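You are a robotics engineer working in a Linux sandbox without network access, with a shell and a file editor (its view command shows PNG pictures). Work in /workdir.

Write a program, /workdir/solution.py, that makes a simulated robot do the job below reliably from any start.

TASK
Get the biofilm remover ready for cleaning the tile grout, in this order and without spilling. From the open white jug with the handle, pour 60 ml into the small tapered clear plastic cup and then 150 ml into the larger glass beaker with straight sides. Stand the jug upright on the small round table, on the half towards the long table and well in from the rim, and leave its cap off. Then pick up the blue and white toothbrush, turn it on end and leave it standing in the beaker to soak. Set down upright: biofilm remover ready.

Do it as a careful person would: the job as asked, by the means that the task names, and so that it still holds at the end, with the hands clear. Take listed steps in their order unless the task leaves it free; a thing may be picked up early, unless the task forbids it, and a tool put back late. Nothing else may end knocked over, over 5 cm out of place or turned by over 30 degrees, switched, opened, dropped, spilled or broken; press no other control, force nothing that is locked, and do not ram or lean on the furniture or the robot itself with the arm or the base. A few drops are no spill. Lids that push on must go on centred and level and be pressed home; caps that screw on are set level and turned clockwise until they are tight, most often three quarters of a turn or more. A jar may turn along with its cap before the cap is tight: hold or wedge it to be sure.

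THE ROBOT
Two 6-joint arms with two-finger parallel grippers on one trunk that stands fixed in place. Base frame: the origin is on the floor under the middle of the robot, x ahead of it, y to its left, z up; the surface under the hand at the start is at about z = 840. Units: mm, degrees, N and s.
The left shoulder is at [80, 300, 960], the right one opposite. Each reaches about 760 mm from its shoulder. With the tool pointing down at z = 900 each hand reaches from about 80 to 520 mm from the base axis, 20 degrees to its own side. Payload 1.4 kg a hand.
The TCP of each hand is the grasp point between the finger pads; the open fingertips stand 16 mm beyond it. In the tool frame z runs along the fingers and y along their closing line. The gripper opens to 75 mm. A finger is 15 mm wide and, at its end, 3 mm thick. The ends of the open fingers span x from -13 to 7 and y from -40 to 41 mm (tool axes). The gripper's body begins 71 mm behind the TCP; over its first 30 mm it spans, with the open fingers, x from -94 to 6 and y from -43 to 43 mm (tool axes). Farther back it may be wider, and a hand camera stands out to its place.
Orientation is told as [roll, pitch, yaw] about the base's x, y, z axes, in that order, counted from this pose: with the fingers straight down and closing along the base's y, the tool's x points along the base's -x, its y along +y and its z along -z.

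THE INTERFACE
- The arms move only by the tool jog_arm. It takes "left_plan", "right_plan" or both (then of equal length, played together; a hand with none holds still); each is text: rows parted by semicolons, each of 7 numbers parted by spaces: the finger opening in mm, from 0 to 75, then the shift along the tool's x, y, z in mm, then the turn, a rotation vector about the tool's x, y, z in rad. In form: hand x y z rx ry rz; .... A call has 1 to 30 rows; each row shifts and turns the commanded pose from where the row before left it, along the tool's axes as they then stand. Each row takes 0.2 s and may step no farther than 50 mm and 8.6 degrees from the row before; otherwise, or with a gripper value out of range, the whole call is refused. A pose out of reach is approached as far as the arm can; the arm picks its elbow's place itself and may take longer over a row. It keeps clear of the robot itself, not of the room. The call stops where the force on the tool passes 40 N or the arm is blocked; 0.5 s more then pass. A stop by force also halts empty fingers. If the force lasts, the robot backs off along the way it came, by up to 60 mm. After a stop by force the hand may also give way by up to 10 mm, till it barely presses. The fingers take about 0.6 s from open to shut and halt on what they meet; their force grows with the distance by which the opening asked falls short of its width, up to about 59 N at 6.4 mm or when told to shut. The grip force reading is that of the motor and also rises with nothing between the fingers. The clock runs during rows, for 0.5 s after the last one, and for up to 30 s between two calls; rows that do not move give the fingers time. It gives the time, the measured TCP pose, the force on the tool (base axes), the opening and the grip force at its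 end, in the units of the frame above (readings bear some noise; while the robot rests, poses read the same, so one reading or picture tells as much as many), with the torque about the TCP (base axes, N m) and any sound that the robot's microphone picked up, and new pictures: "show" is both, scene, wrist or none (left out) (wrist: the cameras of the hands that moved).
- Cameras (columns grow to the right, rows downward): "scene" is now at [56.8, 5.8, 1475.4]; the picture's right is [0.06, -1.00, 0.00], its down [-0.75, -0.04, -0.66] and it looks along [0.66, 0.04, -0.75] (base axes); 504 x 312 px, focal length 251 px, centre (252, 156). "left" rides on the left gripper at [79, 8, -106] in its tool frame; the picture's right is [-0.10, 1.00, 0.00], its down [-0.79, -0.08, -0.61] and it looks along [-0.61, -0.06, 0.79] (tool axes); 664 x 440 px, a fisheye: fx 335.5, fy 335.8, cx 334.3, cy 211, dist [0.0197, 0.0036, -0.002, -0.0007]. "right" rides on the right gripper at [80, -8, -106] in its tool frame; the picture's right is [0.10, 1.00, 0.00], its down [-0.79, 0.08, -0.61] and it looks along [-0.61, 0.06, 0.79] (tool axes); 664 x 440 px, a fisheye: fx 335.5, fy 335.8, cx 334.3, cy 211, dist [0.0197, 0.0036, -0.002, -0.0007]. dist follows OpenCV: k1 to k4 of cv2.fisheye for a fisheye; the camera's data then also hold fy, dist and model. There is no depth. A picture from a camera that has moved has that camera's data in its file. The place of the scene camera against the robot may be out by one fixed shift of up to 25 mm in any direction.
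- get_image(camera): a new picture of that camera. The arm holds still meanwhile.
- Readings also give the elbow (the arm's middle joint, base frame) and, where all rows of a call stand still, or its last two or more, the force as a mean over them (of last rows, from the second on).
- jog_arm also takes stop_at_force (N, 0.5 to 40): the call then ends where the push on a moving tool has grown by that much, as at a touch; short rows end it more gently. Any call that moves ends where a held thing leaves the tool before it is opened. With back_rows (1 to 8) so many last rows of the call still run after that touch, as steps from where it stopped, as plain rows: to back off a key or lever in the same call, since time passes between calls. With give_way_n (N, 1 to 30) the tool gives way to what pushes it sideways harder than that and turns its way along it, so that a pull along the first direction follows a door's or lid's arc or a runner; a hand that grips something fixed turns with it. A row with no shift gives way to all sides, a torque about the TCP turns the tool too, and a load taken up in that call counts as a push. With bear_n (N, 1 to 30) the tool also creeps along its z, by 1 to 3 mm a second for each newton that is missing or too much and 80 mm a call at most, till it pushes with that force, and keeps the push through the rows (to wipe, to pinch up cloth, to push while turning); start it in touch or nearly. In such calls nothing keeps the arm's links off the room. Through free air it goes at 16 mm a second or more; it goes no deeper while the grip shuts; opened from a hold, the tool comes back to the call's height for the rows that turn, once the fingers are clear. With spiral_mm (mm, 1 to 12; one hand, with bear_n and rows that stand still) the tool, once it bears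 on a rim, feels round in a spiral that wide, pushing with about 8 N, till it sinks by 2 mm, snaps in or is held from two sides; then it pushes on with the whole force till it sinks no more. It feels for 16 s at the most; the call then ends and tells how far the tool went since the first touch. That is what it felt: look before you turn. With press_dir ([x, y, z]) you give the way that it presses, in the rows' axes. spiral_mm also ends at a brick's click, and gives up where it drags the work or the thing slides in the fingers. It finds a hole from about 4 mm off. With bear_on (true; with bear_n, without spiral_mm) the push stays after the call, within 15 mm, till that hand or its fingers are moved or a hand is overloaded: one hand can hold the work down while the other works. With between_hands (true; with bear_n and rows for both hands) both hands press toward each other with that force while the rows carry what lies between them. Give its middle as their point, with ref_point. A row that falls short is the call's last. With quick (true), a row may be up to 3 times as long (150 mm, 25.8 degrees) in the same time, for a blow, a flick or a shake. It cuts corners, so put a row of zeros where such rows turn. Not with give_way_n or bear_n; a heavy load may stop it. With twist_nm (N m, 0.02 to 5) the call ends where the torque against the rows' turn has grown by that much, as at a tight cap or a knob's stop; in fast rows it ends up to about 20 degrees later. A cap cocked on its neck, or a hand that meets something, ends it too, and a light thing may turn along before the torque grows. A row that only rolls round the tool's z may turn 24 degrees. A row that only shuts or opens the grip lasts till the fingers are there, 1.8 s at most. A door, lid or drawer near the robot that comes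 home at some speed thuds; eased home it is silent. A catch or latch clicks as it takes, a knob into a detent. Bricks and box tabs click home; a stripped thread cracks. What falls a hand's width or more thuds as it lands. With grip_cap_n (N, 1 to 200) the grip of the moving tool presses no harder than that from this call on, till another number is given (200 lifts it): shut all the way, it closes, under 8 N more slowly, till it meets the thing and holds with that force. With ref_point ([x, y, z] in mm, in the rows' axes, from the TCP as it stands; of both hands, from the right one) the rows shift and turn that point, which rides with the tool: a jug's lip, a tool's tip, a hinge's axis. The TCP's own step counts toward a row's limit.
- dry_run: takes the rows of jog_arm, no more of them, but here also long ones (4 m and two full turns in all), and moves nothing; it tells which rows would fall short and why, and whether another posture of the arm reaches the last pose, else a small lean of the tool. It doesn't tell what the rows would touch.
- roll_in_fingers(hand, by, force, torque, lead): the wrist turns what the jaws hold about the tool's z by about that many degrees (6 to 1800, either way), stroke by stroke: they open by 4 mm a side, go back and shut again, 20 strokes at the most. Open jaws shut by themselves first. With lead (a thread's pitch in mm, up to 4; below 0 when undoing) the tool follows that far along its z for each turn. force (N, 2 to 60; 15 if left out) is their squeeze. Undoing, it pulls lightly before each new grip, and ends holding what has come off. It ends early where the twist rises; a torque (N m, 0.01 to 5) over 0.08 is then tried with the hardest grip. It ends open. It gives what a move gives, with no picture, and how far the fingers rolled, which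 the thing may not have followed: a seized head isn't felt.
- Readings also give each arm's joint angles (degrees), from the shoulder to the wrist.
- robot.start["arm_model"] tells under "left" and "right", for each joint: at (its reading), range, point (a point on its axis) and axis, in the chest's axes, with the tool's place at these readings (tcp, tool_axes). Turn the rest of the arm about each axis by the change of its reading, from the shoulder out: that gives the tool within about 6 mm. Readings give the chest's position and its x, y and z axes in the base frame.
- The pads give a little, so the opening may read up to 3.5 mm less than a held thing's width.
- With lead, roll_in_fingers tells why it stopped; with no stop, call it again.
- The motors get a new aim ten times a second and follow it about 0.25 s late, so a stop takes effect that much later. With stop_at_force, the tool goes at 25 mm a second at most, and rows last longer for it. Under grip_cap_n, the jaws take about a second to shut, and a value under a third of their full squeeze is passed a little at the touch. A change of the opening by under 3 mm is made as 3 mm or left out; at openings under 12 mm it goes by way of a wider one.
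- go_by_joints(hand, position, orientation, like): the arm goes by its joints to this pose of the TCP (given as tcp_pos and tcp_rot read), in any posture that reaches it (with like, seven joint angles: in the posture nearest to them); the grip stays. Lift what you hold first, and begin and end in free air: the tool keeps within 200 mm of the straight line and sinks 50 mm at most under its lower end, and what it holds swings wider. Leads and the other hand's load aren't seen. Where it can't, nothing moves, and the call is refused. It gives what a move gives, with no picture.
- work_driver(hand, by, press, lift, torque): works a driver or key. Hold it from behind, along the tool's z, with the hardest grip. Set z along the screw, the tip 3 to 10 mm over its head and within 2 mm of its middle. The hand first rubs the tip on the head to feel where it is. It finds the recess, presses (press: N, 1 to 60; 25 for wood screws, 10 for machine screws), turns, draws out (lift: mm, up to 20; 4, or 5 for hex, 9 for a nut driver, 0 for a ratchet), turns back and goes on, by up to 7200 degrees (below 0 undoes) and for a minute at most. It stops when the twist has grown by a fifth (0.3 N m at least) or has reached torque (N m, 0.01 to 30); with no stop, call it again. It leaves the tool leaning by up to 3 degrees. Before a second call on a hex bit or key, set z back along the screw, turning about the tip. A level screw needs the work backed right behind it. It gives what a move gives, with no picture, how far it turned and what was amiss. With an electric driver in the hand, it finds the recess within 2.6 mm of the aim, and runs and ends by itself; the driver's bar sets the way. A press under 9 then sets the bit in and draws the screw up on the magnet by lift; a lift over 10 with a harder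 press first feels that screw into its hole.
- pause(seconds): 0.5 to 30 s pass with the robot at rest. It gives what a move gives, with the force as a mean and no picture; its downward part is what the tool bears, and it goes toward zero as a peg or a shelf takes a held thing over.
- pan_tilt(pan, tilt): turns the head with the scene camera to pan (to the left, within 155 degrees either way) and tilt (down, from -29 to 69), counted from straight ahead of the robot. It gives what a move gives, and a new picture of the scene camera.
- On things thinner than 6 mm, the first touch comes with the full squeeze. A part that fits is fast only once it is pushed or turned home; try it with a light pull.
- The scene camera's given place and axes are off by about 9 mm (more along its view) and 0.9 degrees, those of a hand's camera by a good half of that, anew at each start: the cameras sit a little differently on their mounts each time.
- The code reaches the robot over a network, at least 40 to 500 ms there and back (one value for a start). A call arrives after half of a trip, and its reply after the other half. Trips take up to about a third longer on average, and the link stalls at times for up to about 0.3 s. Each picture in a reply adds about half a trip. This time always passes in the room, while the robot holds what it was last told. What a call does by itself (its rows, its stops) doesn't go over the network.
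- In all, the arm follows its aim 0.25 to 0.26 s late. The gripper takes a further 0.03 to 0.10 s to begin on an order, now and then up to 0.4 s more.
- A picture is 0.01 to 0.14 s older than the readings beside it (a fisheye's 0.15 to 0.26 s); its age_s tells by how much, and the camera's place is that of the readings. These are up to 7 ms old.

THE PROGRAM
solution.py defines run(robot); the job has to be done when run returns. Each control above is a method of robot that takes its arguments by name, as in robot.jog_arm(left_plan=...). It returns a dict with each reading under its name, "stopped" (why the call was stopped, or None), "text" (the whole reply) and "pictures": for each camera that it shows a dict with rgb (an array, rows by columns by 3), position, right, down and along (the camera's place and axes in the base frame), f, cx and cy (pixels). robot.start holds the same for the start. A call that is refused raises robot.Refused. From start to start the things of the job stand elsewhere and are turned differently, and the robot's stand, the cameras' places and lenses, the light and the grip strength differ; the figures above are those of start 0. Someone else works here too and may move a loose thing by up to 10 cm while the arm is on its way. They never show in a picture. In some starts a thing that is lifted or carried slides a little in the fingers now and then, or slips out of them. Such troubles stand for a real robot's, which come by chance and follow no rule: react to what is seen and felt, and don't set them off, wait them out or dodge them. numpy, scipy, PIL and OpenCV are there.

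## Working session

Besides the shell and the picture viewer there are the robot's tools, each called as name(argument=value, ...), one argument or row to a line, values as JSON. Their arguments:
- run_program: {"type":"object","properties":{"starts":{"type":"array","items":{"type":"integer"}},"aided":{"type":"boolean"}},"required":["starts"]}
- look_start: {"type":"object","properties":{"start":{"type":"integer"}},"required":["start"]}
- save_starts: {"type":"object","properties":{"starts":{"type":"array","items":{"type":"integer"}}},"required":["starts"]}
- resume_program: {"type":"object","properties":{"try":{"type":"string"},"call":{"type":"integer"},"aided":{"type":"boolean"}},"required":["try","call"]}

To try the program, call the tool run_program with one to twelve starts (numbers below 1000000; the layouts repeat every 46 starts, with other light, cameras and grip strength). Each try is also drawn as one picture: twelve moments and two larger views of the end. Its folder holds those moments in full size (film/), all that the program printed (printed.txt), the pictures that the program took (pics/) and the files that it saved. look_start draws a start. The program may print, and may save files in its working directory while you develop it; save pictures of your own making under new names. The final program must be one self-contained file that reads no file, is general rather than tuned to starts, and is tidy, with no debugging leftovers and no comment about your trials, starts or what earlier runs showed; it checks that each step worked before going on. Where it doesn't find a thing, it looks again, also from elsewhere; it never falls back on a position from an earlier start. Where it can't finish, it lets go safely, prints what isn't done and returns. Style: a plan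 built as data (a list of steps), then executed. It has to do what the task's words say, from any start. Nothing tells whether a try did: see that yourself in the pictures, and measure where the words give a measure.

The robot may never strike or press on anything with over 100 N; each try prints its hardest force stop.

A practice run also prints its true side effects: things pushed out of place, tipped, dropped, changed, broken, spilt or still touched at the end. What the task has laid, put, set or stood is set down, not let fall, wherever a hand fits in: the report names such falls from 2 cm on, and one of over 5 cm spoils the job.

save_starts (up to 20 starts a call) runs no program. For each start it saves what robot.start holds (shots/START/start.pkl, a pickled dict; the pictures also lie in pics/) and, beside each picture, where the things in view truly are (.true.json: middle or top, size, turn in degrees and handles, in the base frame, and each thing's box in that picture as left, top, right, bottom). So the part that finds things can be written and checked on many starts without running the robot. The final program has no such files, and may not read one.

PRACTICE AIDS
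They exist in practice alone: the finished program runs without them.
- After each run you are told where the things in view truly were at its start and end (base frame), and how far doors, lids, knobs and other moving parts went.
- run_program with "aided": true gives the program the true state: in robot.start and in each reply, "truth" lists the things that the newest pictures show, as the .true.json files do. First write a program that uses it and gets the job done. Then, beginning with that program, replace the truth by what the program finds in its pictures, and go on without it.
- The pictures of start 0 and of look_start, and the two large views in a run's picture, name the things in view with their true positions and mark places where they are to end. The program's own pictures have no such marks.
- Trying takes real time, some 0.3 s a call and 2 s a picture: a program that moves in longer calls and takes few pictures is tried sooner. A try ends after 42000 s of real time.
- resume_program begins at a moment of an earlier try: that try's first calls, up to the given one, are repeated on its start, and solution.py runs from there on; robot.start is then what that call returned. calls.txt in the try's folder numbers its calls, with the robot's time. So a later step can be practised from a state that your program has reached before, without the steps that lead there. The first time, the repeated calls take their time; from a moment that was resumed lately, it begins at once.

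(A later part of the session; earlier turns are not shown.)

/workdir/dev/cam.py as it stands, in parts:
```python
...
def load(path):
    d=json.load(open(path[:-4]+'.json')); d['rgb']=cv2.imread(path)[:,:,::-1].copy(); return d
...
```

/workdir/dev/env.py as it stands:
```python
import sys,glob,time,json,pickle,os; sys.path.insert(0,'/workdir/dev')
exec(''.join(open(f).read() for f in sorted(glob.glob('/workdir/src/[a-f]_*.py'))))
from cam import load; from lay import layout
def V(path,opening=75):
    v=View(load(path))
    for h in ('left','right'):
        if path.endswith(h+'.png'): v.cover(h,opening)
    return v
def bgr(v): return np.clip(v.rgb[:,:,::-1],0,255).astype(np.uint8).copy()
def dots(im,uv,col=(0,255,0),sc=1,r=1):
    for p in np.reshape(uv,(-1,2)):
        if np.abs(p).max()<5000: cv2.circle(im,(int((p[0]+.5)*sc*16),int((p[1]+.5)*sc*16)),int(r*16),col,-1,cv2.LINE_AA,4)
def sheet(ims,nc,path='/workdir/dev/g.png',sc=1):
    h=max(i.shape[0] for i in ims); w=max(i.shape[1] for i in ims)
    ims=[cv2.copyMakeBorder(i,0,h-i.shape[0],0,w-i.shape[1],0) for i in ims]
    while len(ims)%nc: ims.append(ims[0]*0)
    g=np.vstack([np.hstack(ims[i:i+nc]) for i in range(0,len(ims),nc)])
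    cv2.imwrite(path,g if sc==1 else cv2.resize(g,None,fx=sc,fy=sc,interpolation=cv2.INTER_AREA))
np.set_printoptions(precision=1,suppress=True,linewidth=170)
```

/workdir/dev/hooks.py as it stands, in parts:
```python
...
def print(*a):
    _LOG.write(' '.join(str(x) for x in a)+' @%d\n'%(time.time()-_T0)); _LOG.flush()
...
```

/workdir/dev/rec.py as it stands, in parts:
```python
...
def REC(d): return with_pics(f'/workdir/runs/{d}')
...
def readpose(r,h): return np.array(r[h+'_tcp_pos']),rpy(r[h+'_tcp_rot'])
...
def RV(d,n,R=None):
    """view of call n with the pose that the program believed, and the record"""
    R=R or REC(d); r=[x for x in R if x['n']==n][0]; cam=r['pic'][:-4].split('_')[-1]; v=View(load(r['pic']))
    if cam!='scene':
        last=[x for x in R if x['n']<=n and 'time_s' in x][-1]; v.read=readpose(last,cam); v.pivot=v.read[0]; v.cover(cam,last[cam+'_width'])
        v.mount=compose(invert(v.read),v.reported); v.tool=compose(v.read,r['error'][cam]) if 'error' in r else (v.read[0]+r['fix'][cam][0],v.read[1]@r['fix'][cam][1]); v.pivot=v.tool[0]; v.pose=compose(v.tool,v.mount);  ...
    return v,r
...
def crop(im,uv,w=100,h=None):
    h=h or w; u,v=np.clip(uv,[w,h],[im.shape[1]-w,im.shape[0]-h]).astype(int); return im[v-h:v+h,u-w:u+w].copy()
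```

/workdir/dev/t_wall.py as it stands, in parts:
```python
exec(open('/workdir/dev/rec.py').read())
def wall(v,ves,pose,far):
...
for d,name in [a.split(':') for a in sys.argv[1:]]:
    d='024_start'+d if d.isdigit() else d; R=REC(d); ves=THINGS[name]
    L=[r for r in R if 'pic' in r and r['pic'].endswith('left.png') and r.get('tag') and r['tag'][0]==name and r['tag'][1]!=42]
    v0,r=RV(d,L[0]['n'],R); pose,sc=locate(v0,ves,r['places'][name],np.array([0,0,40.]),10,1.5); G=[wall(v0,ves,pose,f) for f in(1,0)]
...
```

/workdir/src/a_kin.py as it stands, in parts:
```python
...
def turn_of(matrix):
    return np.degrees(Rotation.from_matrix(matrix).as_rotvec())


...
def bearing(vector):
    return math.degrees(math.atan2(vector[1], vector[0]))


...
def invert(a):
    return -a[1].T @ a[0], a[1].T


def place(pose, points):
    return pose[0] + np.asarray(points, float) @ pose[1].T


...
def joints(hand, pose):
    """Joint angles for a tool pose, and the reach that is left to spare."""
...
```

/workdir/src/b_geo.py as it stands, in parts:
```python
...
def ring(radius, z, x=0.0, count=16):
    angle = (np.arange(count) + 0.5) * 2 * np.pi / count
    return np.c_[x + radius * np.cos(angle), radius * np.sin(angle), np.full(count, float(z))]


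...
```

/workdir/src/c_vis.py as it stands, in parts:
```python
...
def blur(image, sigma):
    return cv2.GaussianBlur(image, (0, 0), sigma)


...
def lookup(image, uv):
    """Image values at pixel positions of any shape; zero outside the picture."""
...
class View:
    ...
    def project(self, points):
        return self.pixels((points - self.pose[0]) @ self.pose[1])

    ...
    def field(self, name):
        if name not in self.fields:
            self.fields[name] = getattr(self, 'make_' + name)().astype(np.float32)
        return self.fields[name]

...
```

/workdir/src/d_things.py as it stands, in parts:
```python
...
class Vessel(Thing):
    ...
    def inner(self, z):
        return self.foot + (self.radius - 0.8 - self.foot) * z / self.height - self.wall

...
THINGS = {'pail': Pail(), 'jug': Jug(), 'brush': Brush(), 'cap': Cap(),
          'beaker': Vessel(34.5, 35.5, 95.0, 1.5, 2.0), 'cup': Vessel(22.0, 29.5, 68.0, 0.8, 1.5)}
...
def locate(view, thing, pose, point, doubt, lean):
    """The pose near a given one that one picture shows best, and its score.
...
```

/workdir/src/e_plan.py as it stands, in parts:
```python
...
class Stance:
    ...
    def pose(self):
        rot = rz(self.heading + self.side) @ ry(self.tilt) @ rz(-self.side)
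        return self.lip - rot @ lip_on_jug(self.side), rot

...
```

View /workdir/dev/g1.png

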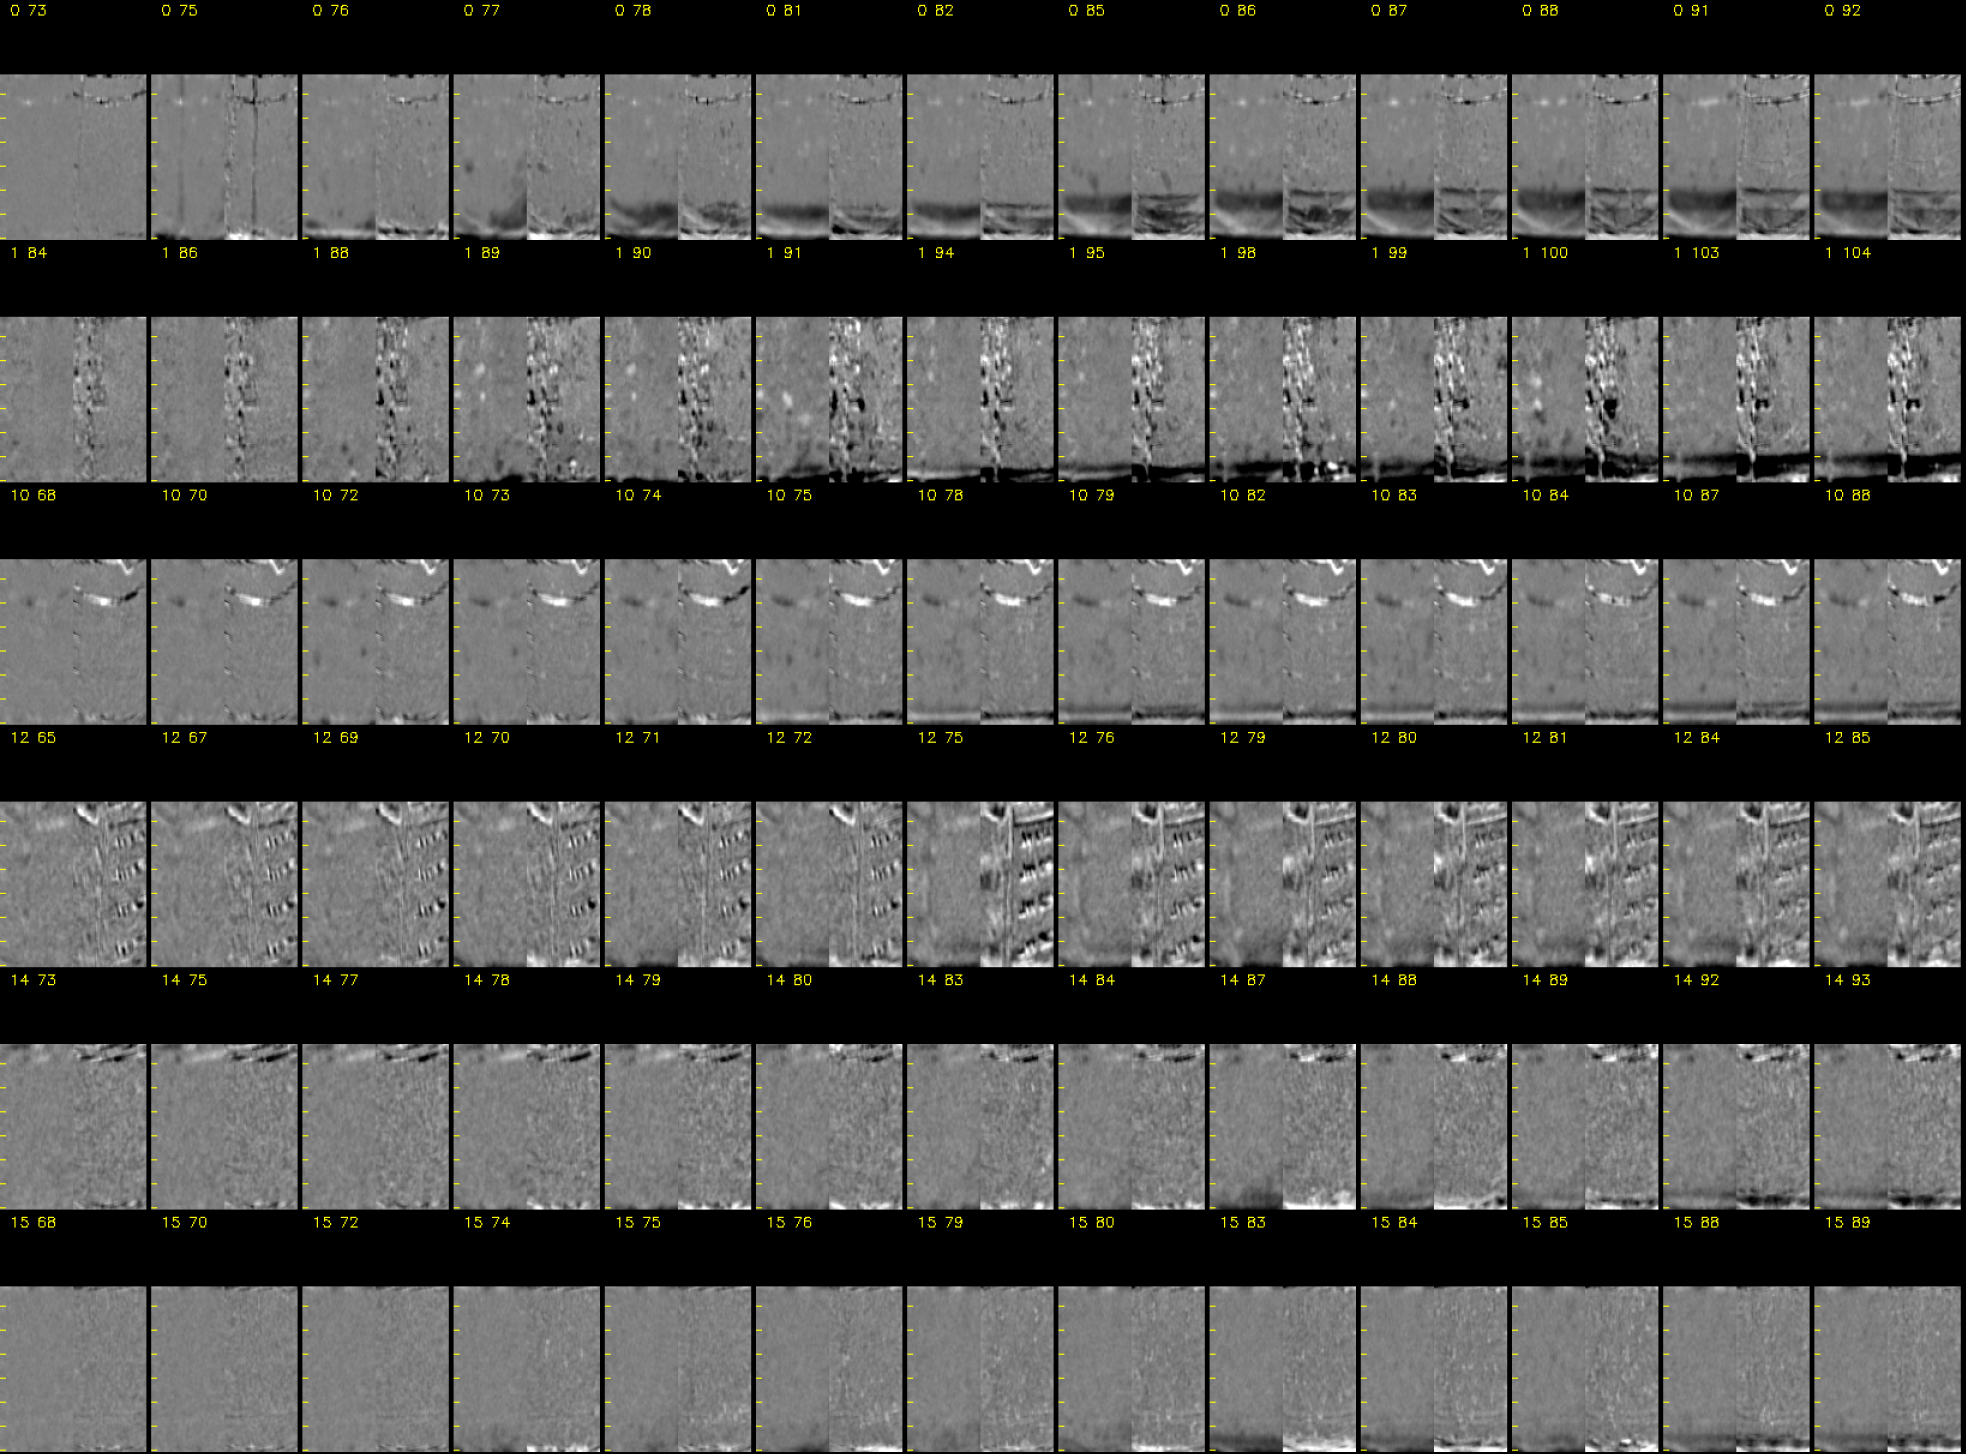

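View /workdir/dev/g2.png

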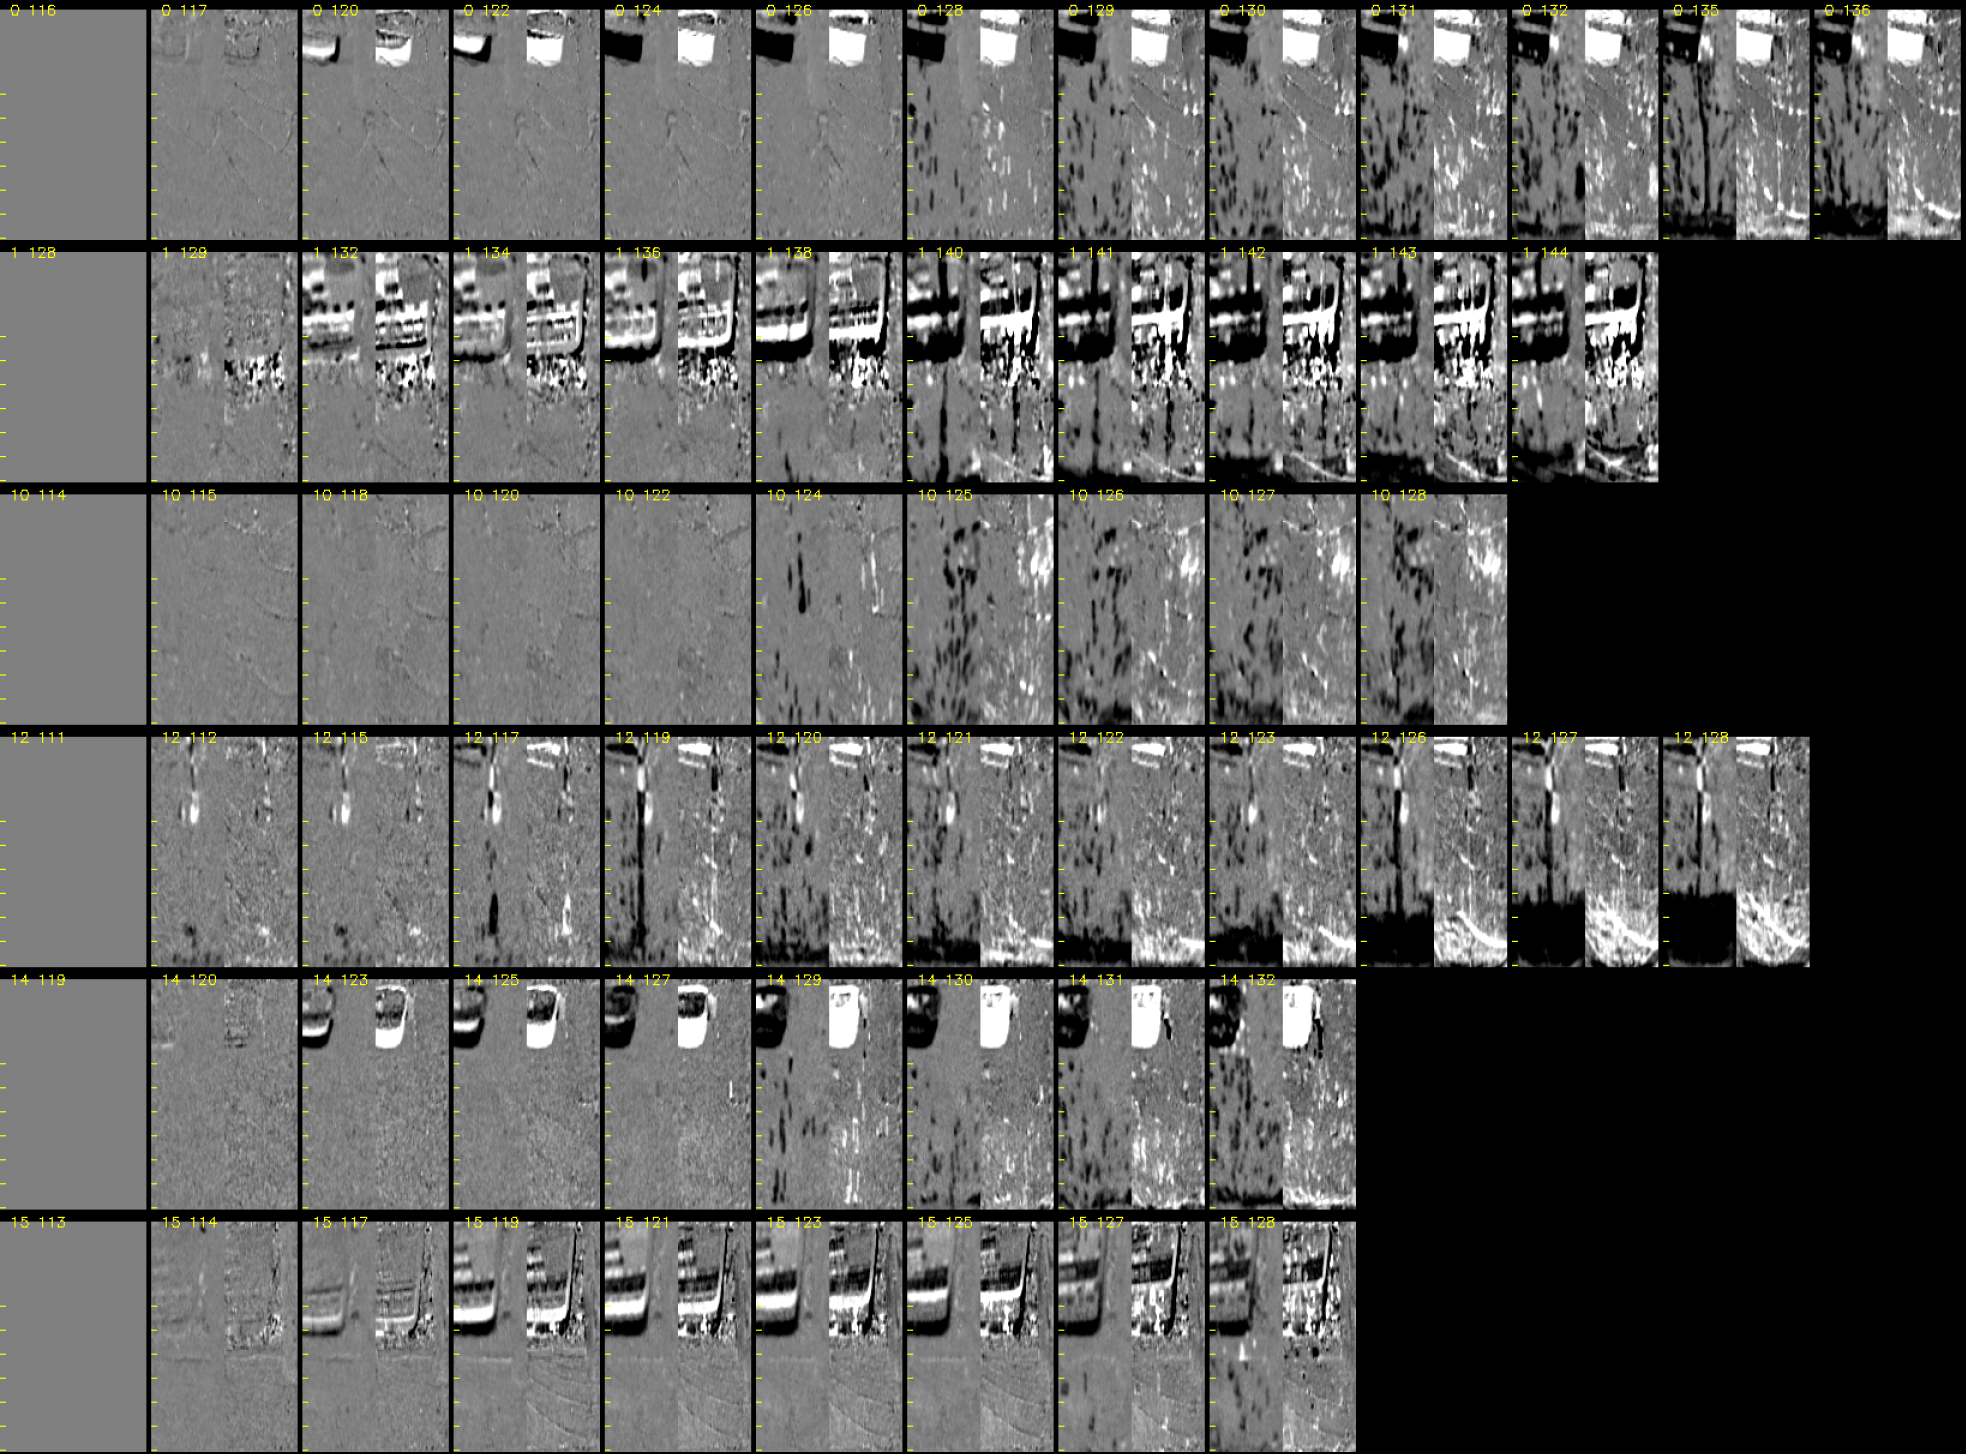

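```bash
cd /workdir; cat > dev/t_cup.py <<'E'
exec(open('/workdir/dev/rec.py').read())
rows=[]
for d,name in [a.split(':') for a in sys.argv[1:]]:
    d='024_start'+d if d.isdigit() else d; R=REC(d); ves=THINGS[name]
    L=[r for r in R if 'pic' in r and r['pic'].endswith('left.png') and r.get('tag') and r['tag'][0]==name and r['tag'][1]!=42]
    v0,r=RV(d,L[0]['n'],R); pose,sc=locate(v0,ves,r['places'][name],np.array([0,0,40.]),10,1.5)
    print(d,place(invert(pose),v0.pose[0]),'%.2f'%sc,[x['tag'][1] for x in L][-6:])
    for r in [L[0],L[-7],L[-1]]:
        v,_=RV(d,r['n'],R); im=crop(bgr(v),v.project(place(pose,[0,0,ves.height*.45])),50,60)[::-1,::-1]
        im=cv2.resize(im,None,fx=3,fy=3,interpolation=cv2.INTER_CUBIC); cv2.putText(im,'%s %d'%(d[9:],r['n']),(8,14),0,0.5,(0,255,255),1); rows.append(im)
sheet(rows,6)
E
python3 dev/t_cup.py 0:cup 1:cup 10:cup 12:cup 14:cup 15:cup 5:cup 13:cup
```

```text
024_start0 [260.  -25.6 117.7] 0.44 [71.5, 71.5, 71.5, 71.5, 63, 63]
024_start1 [-160.8 -208.2   56.3] 0.39 [65, 73.5, 73.5, 73.5, 65, 65]
024_start10 [-223.1 -100.8  139.4] 0.59 [65, 73.5, 73.5, 73.5, 65, 65]
024_start12 [ 180.8 -271.5  111.1] 0.37 [69, 77.5, 77.5, 77.5, 69, 69]
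024_start14 [166.5 263.3 100.8] 0.47 [65, 73.5, 73.5, 73.5, 65, 65]
024_start15 [268.    1.3  59.1] 0.46 [61, 69.5, 69.5, 69.5, 61, 61]
024_start5 [  78.  -293.6  123.7] 0.38 [63, 71.5, 71.5, 71.5, 63, 63]
024_start13 [-235.6 -206.7  138.6] 0.59 [65, 73.5, 73.5, 73.5, 65, 65]
```

View /workdir/dev/g.png

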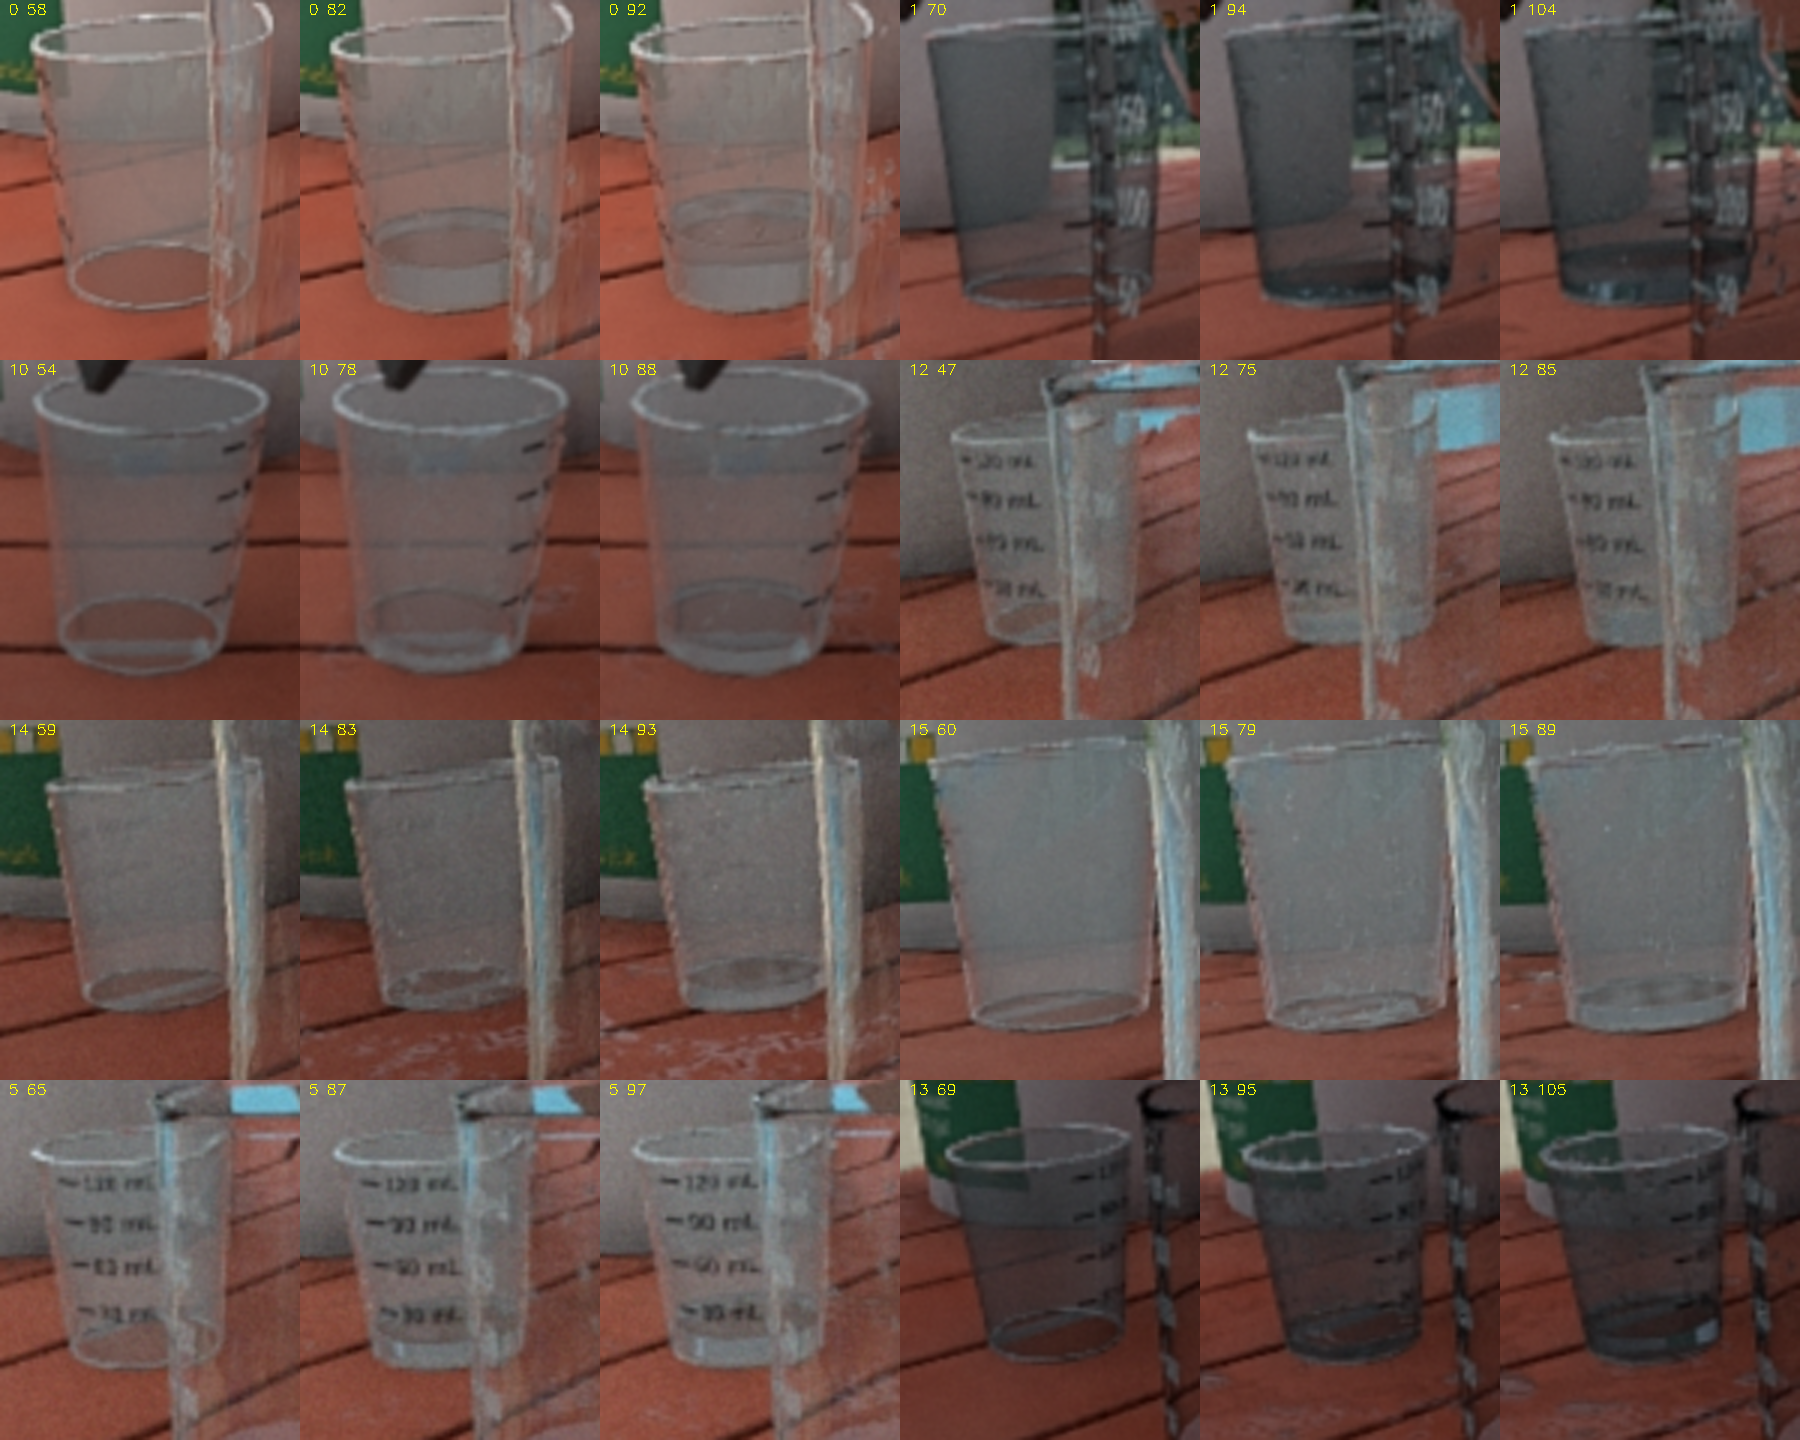

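```bash
cd /workdir; cat > dev/t_time.py <<'E'
exec(open('/workdir/dev/rec.py').read())
for d in sys.argv[1:]:
    R=pickle.load(open(f'/workdir/runs/{d}/rec.pkl','rb')); last=None; pics=0; out=[]
    for r in R:
        if 'time_s' not in r: pics+=1; continue
        if last is not None and r['call'] in('go_by_joints','pause') and r.get('tag'):
            a,b=readpose(last,'right'),readpose(r,'right'); dq=joints('right',b)[0]-joints('right',a)[0]
            out.append('%s%.0f/%.0f:%.2f%s'%(r['call'][0],np.linalg.norm(turn_of(a[1].T@b[1])),np.linalg.norm(a[0]-b[0]),r['time_s']-last['time_s'],'p'*pics))
        last=r; pics=0
    print(d,' '.join(out[:34]))
E
python3 dev/t_time.py 024_start{0,1,10,12,14,15}; python3 - <<'E'
import pickle
R=pickle.load(open('/workdir/runs/024_start0/rec.pkl','rb'))
print([r for r in R if r['call']=='go_by_joints'][20].keys())
s=pickle.load(open('/workdir/shots/0/start.pkl','rb')); print({k:v for k,v in s['pictures']['left'].items() if k!='rgb'})
E
sed -n 60,100p runs/024_start0/calls.txt | cut -c1-120
```

```text
024_start0 g0/3:1.00pp g13/19:1.10pp g2/7:0.90p g3/8:1.90ppp g2/1:1.00p g2/1:0.80 g2/4:0.90p g2/1:1.00p g3/9:0.90p g2/6:0.90p g8/3:1.00p g8/6:1.00p g8/8:1.00p g1/7:1.10pp g22/27:1.10pp g3/5:1.00p g2/3:2.60ppp g2/1:0.90p g2/2:0.90p g2/3:1.00p g2/2:0.90p g2/2:0.90p
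024_start1 g2/6:1.20pp g12/21:1.30pp g3/10:1.00p g2/3:2.20ppp g2/2:1.10p g2/5:1.00p g2/0:1.00p g2/2:1.10p g3/8:1.10p g2/2:1.00p g2/1:1.10p g8/8:1.20p g8/3:1.10p g8/4:1.20p g2/23:1.20pp g24/50:1.40pp g3/2:1.00p g3/4:2.60ppp g2/1:1.10p g2/1:1.00p g2/4:1.20p g2/5:1.10p
024_start10 g3/13:1.10pp g12/18:1.30pp g3/14:1.10p g2/2:2.10ppp g2/3:1.00p g2/1:1.10p g2/2:1.00p g2/1:1.00p g2/4:1.00p g2/4:1.00p g2/3:1.10p g8/5:1.10p g8/3:1.10p g8/4:1.10p g2/9:1.20pp g24/54:1.40pp g3/4:1.00p g3/15:2.80ppp g2/1:1.00p g2/2:1.00p g2/4:1.10p
024_start12 g1/2:1.10pp g12/20:1.20pp g3/12:1.00p g2/3:1.90ppp g2/4:1.00p g2/1:1.00p g2/4:1.00p g2/4:1.00p g2/4:1.10p g2/4:1.00p g1/30:1.00p g3/1:1.10p g2/1:1.00p g8/27:1.10p g8/21:1.10p g7/17:1.10p g1/51:1.30pp g28/24:1.30pp g5/9:1.00p g2/1:2.40ppp g2/1:1.00p g2/4:1.10p g2/6:1.10p
024_start14 g1/4:1.40pp g12/12:1.40pp g4/29:1.10p g2/6:2.30ppp g3/3:1.20p g1/4:1.10p g2/1:1.20p g3/10:1.10p g1/5:1.10p g2/6:1.20p g2/2:1.10p g7/15:1.30p g8/19:1.30p g9/14:1.30p g2/13:1.40pp g23/29:1.50pp g3/5:1.20p g2/2:2.90ppp g2/3:1.10p g2/2:1.10p g2/5:1.10p
024_start15 g1/4:2.20pp g12/17:2.30pp g3/18:1.60p g2/2:3.50ppp g2/3:1.60p g2/3:1.70p g2/2:1.60p g1/3:1.70p g3/5:1.70p g8/5:1.80p g7/5:2.00p g8/7:2.00p g2/5:2.20pp g20/24:2.20pp g3/8:1.60p g2/1:4.20ppp g2/3:1.70p g2/3:1.60p g2/2:1.60p g2/1:1.70p g2/5:1.70p
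dict_keys(['stopped', 'time_s', 'left_tcp_pos', 'left_tcp_rot', 'left_force', 'left_moment', 'left_width', 'left_finger_force', 'left_joint angles', 'left_elbow', 'right_tcp_pos', 'right_tcp_rot', 'right_force', 'right_moment', 'right_width', 'right_finger_force', 'right_joint angles', 'right_elbow', 'chest position', 'chest axes', 'head pan, tilt', 'truth', 'n', 'call', 'args', 'stack', 'real', 'places', 'table', 'error', 'grip', 'brush_grip', 'tag'])
{'position': array([316.1, 309.2, 996.2]), 'right': array([ 0.0971,  0.9952, -0.0104]), 'down': array([ 0.7951, -0.0712,  0.6021]), 'along': array([ 0.5985, -0.0668, -0.7983]), 'f': 335.5, 'cx': 334.3, 'cy': 211.0, 'fy': 335.8, 'dist': array([ 0.0197,  0.0036, -0.002 , -0.0007]), 'model': 'fisheye', 'age_s': 0.233}
60 65.9 s get_image
61 66.7 s go_by_joints
62 66.8 s get_image
63 67.7 s go_by_joints
64 67.7 s get_image
65 68.6 s jog_arm
66 69.4 s go_by_joints
67 69.5 s get_image
68 70.3 s go_by_joints
69 70.4 s get_image
70 71.3 s go_by_joints
71 71.4 s get_image
72 72.2 s go_by_joints
73 72.3 s get_image
74 73.1 s go_by_joints
75 73.2 s get_image
76 74.0 s jog_arm
77 74.9 s jog_arm
78 75.7 s jog_arm
79 75.8 s get_image
80 76.7 s go_by_joints
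81 77.5 s jog_arm
82 78.3 s jog_arm
83 78.4 s get_image
84 79.3 s go_by_joints
85 80.1 s jog_arm
86 80.9 s jog_arm
87 81.7 s jog_arm
88 82.6 s jog_arm
89 82.7 s get_image
90 83.6 s go_by_joints
91 84.4 s jog_arm
92 85.2 s jog_arm
93 85.3 s get_image
94 86.2 s go_by_joints
95 87.2 s go_by_joints
96 87.3 s get_image
97 88.3 s go_by_joints
98 88.4 s get_image
99 91.2 s jog_arm
100 91.2 s get_image
```

```bash
cd /workdir; cat > dev/t_g1.py <<'E'
exec(open('/workdir/dev/rec.py').read())
def wall(v,ves,pose,far,span):
    az=bearing(place(invert(pose),v.pose[0]))+180*far; z=np.arange(0,ves.height,.5); a=np.radians(az+np.linspace(-span,span,41))
    r=ves.inner(z)[:,None]; return place(pose,np.dstack([r*np.cos(a),r*np.sin(a),z[:,None]+0*a]))
ch=lambda x: x[...,0]-x[...,1:].mean(-1)
for d,name in [a.split(':') for a in sys.argv[1:]]:
    d='024_start'+d if d.isdigit() else d; R=REC(d); ves=THINGS[name]
    L=[r for r in R if 'pic' in r and r['pic'].endswith('left.png') and r.get('tag') and r['tag'][0]==name and r['tag'][1] not in(42,'after')]
    v0,r=RV(d,L[0]['n'],R); pose,sc=locate(v0,ves,r['places'][name],np.array([0,0,40.]),10,1.5)
    fl=place(pose,np.vstack([ring(k*ves.inner(2),ves.floor,count=int(40*k)+1) for k in np.arange(.1,.9,.1)]))
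    G=[wall(v0,ves,pose,1,55),wall(v0,ves,pose,0,50),fl]
    get=lambda v:[lookup(blur(v.field('light'),.7),v.project(g)) for g in G]
    P0=get(v0); last=P0; print(d,name,'empty chroma far %.2f near %.2f floor %.2f'%tuple(np.median(ch(p[:60])) for p in P0))
    for r in L[1:]:
        v,_=RV(d,r['n'],R); P=get(v); D=[p-q for p,q in zip(P,P0)]; C=[p-q for p,q in zip(P,last)]; last=P
        out=[]
        for k in(0,1):
            prof=-np.median(ch(D[k]),axis=1); e=np.array([prof[max(0,i-8):i].mean()-prof[i+1:i+9].mean() for i in range(3,120)]); out.append('z %4.1f %.3f'%((e.argmax()+3)/2,e.max()))
        f=D[2].mean(1); c=C[2].mean(1)
        print('  ',r['n'],r['tag'][1],'far',out[0],'near',out[1],'floor chroma %.3f sd %.3f | step chroma %.3f sd %.3f'%(ch(D[2]).mean()-np.median(ch(D[0][40:100])),f.std(),ch(C[2]).mean()-np.median(ch(C[0][40:100])),c.std()))
E
python3 dev/t_g1.py 0:cup 10:cup 14:cup 12:beaker 10:beaker
```

```text
024_start0 cup empty chroma far 0.22 near 0.32 floor 0.42
   59 57 far z 55.5 0.002 near z 10.0 0.002 floor chroma -0.000 sd 0.005 | step chroma -0.000 sd 0.005
   62 59 far z 55.0 0.003 near z  9.0 0.004 floor chroma 0.000 sd 0.006 | step chroma 0.000 sd 0.005
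   64 61 far z  6.5 0.004 near z  8.5 0.006 floor chroma 0.000 sd 0.008 | step chroma -0.000 sd 0.008
   65 61 far z 55.5 0.003 near z 10.5 0.002 floor chroma 0.001 sd 0.005 | step chroma 0.000 sd 0.008
   67 63 far z 55.5 0.003 near z  2.0 0.011 floor chroma -0.001 sd 0.007 | step chroma -0.001 sd 0.007
   69 65 far z 55.0 0.003 near z  9.5 0.004 floor chroma -0.002 sd 0.007 | step chroma -0.001 sd 0.006
   71 67 far z 55.0 0.005 near z  9.5 0.004 floor chroma 0.000 sd 0.006 | step chroma 0.002 sd 0.008
   73 69 far z 55.0 0.006 near z  1.5 0.005 floor chroma 0.000 sd 0.005 | step chroma 0.000 sd 0.006
   75 71 far z  1.5 0.064 near z 15.5 0.082 floor chroma -0.138 sd 0.065 | step chroma -0.138 sd 0.064
   76 71 far z  1.5 0.072 near z 15.5 0.165 floor chroma -0.275 sd 0.046 | step chroma -0.138 sd 0.072
   77 71 far z  1.5 0.083 near z 16.5 0.165 floor chroma -0.286 sd 0.047 | step chroma -0.011 sd 0.049
   78 71 far z  1.5 0.088 near z 16.0 0.190 floor chroma -0.328 sd 0.053 | step chroma -0.043 sd 0.048
   81 63 far z  1.5 0.123 near z 16.0 0.278 floor chroma -0.326 sd 0.062 | step chroma 0.002 sd 0.025
   82 63 far z  1.5 0.132 near z 16.0 0.253 floor chroma -0.314 sd 0.053 | step chroma 0.012 sd 0.019
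   85 71.5 far z  1.5 0.162 near z 17.0 0.244 floor chroma -0.330 sd 0.055 | step chroma -0.016 sd 0.018
   86 71.5 far z  1.5 0.153 near z 16.5 0.245 floor chroma -0.332 sd 0.053 | step chroma -0.002 sd 0.009
   87 71.5 far z  1.5 0.150 near z 16.5 0.245 floor chroma -0.333 sd 0.053 | step chroma -0.000 sd 0.005
   88 71.5 far z  1.5 0.152 near z 16.5 0.243 floor chroma -0.333 sd 0.053 | step chroma 0.000 sd 0.005
   91 63 far z  1.5 0.148 near z 16.5 0.238 floor chroma -0.332 sd 0.053 | step chroma 0.000 sd 0.008
   92 63 far z  1.5 0.143 near z 16.5 0.251 floor chroma -0.331 sd 0.050 | step chroma 0.000 sd 0.018
024_start10 cup empty chroma far 0.16 near 0.21 floor 0.28
   55 57 far z 10.0 0.003 near z 13.0 0.004 floor chroma 0.001 sd 0.009 | step chroma 0.001 sd 0.009
   58 59 far z 28.0 0.003 near z 13.5 0.007 floor chroma 0.000 sd 0.009 | step chroma -0.001 sd 0.009
   60 61 far z 48.5 0.004 near z 14.0 0.008 floor chroma -0.000 sd 0.010 | step chroma -0.001 sd 0.009
   62 63 far z 15.0 0.003 near z 14.0 0.008 floor chroma -0.002 sd 0.012 | step chroma -0.001 sd 0.010
   64 65 far z 48.5 0.009 near z 13.5 0.009 floor chroma -0.001 sd 0.013 | step chroma 0.001 sd 0.010
   66 67 far z  8.0 0.005 near z 14.5 0.005 floor chroma 0.000 sd 0.012 | step chroma 0.001 sd 0.009
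   68 69 far z  8.0 0.003 near z 13.0 0.004 floor chroma 0.001 sd 0.013 | step chroma 0.000 sd 0.010
   70 71 far z 55.0 0.004 near z 14.0 0.005 floor chroma 0.001 sd 0.012 | step chroma 0.000 sd 0.012
   72 73 far z  1.5 0.021 near z 17.5 0.086 floor chroma -0.055 sd 0.051 | step chroma -0.056 sd 0.051
   73 73 far z  1.5 0.035 near z 16.0 0.029 floor chroma -0.040 sd 0.033 | step chroma 0.015 sd 0.053
   74 73 far z  1.5 0.044 near z  8.0 0.087 floor chroma -0.113 sd 0.060 | step chroma -0.073 sd 0.059
   75 73 far z  1.5 0.071 near z 20.5 0.091 floor chroma -0.086 sd 0.054 | step chroma 0.026 sd 0.049
   78 65 far z  1.5 0.066 near z 21.0 0.115 floor chroma -0.138 sd 0.067 | step chroma -0.051 sd 0.052
   79 65 far z  1.5 0.065 near z 22.0 0.113 floor chroma -0.154 sd 0.070 | step chroma -0.017 sd 0.021
   82 73.5 far z  1.5 0.078 near z 22.0 0.105 floor chroma -0.134 sd 0.066 | step chroma 0.021 sd 0.032
   83 73.5 far z  1.5 0.070 near z 21.5 0.107 floor chroma -0.145 sd 0.067 | step chroma -0.012 sd 0.032
   84 73.5 far z  1.5 0.080 near z 21.5 0.111 floor chroma -0.159 sd 0.068 | step chroma -0.014 sd 0.021
   87 65 far z  9.0 0.075 near z 21.5 0.104 floor chroma -0.168 sd 0.072 | step chroma -0.008 sd 0.022
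   88 65 far z  9.0 0.072 near z 22.0 0.098 floor chroma -0.167 sd 0.072 | step chroma -0.000 sd 0.008
024_start14 cup empty chroma far 0.08 near 0.11 floor 0.18
   60 57 far z 50.5 0.004 near z 25.0 0.005 floor chroma 0.003 sd 0.018 | step chroma 0.003 sd 0.018
   63 59 far z 23.0 0.004 near z  9.5 0.006 floor chroma 0.004 sd 0.019 | step chroma 0.001 sd 0.016
   65 61 far z  1.5 0.008 near z  3.0 0.019 floor chroma 0.003 sd 0.018 | step chroma -0.000 sd 0.017
   67 63 far z 49.0 0.005 near z  5.0 0.008 floor chroma 0.008 sd 0.018 | step chroma 0.004 sd 0.019
   69 65 far z 23.5 0.006 near z  5.0 0.009 floor chroma 0.011 sd 0.019 | step chroma 0.004 sd 0.018
   71 67 far z 19.0 0.005 near z 12.5 0.008 floor chroma 0.005 sd 0.020 | step chroma -0.007 sd 0.016
   73 69 far z 59.0 0.009 near z 10.0 0.009 floor chroma 0.006 sd 0.023 | step chroma 0.001 sd 0.017
   75 71 far z 59.5 0.023 near z  2.5 0.021 floor chroma 0.004 sd 0.019 | step chroma -0.002 sd 0.021
   77 73 far z 59.5 0.020 near z  5.5 0.020 floor chroma -0.006 sd 0.029 | step chroma -0.011 sd 0.026
   78 73 far z  1.5 0.026 near z 13.0 0.048 floor chroma -0.051 sd 0.060 | step chroma -0.044 sd 0.061
   79 73 far z  1.5 0.058 near z 12.5 0.085 floor chroma -0.087 sd 0.080 | step chroma -0.035 sd 0.050
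   80 73 far z  1.5 0.047 near z 12.5 0.042 floor chroma -0.053 sd 0.053 | step chroma 0.034 sd 0.087
   83 65 far z  1.5 0.038 near z 12.5 0.027 floor chroma -0.042 sd 0.058 | step chroma 0.011 sd 0.073
   84 65 far z  1.5 0.049 near z 13.0 0.068 floor chroma -0.059 sd 0.068 | step chroma -0.017 sd 0.082
   87 73.5 far z  1.5 0.064 near z 13.5 0.119 floor chroma -0.114 sd 0.099 | step chroma -0.056 sd 0.081
   88 73.5 far z  6.5 0.041 near z 12.0 0.097 floor chroma -0.149 sd 0.075 | step chroma -0.034 sd 0.105
   89 73.5 far z  7.5 0.025 near z 11.5 0.092 floor chroma -0.135 sd 0.070 | step chroma 0.014 sd 0.067
   92 65 far z  9.0 0.035 near z 12.0 0.110 floor chroma -0.128 sd 0.068 | step chroma 0.008 sd 0.053
   93 65 far z  9.0 0.040 near z 12.0 0.097 floor chroma -0.127 sd 0.071 | step chroma -0.000 sd 0.018
024_start12 beaker empty chroma far 0.44 near 0.23 floor 0.22
   112 73 far z  4.5 0.047 near z  1.5 0.051 floor chroma -0.065 sd 0.048 | step chroma -0.065 sd 0.048
   115 75 far z  4.5 0.037 near z  1.5 0.077 floor chroma -0.057 sd 0.048 | step chroma 0.009 sd 0.017
   117 77 far z  4.5 0.034 near z  1.5 0.077 floor chroma -0.051 sd 0.050 | step chroma 0.006 sd 0.018
   119 79 far z 10.5 0.069 near z  2.0 0.102 floor chroma -0.047 sd 0.057 | step chroma 0.003 sd 0.067
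   120 79 far z  8.5 0.124 near z  1.5 0.097 floor chroma -0.079 sd 0.098 | step chroma -0.031 sd 0.087
   121 79 far z 11.0 0.168 near z 32.5 0.153 floor chroma -0.090 sd 0.118 | step chroma -0.013 sd 0.075
   122 79 far z 11.0 0.160 near z 32.5 0.131 floor chroma -0.111 sd 0.120 | step chroma -0.020 sd 0.084
   123 79 far z 15.5 0.153 near z 38.5 0.110 floor chroma -0.113 sd 0.123 | step chroma -0.003 sd 0.069
   126 81 far z 21.5 0.208 near z 40.5 0.168 floor chroma -0.134 sd 0.114 | step chroma -0.035 sd 0.087
   127 81 far z 25.5 0.167 near z 45.5 0.210 floor chroma -0.107 sd 0.135 | step chroma 0.007 sd 0.060
   128 81 far z 30.0 0.251 near z 47.5 0.243 floor chroma -0.098 sd 0.150 | step chroma 0.016 sd 0.039
024_start10 beaker empty chroma far 0.45 near 0.33 floor 0.38
   115 69 far z 33.0 0.006 near z  2.0 0.012 floor chroma 0.001 sd 0.009 | step chroma 0.001 sd 0.009
   118 71 far z 14.5 0.005 near z  1.5 0.019 floor chroma 0.002 sd 0.008 | step chroma 0.002 sd 0.008
   120 73 far z 15.5 0.006 near z  2.0 0.006 floor chroma 0.001 sd 0.009 | step chroma -0.001 sd 0.008
   122 75 far z 24.0 0.003 near z 57.0 0.006 floor chroma 0.000 sd 0.010 | step chroma -0.001 sd 0.008
   124 77 far z  8.0 0.008 near z 42.5 0.008 floor chroma -0.002 sd 0.013 | step chroma -0.003 sd 0.012
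   125 77 far z  8.0 0.048 near z 36.5 0.038 floor chroma -0.068 sd 0.050 | step chroma -0.070 sd 0.049
   126 77 far z  8.0 0.087 near z  8.0 0.052 floor chroma -0.102 sd 0.070 | step chroma -0.032 sd 0.058
   127 77 far z  9.5 0.079 near z  5.0 0.056 floor chroma -0.133 sd 0.082 | step chroma -0.031 sd 0.066
   128 77 far z  9.5 0.062 near z  6.5 0.086 floor chroma -0.122 sd 0.080 | step chroma 0.003 sd 0.051
```

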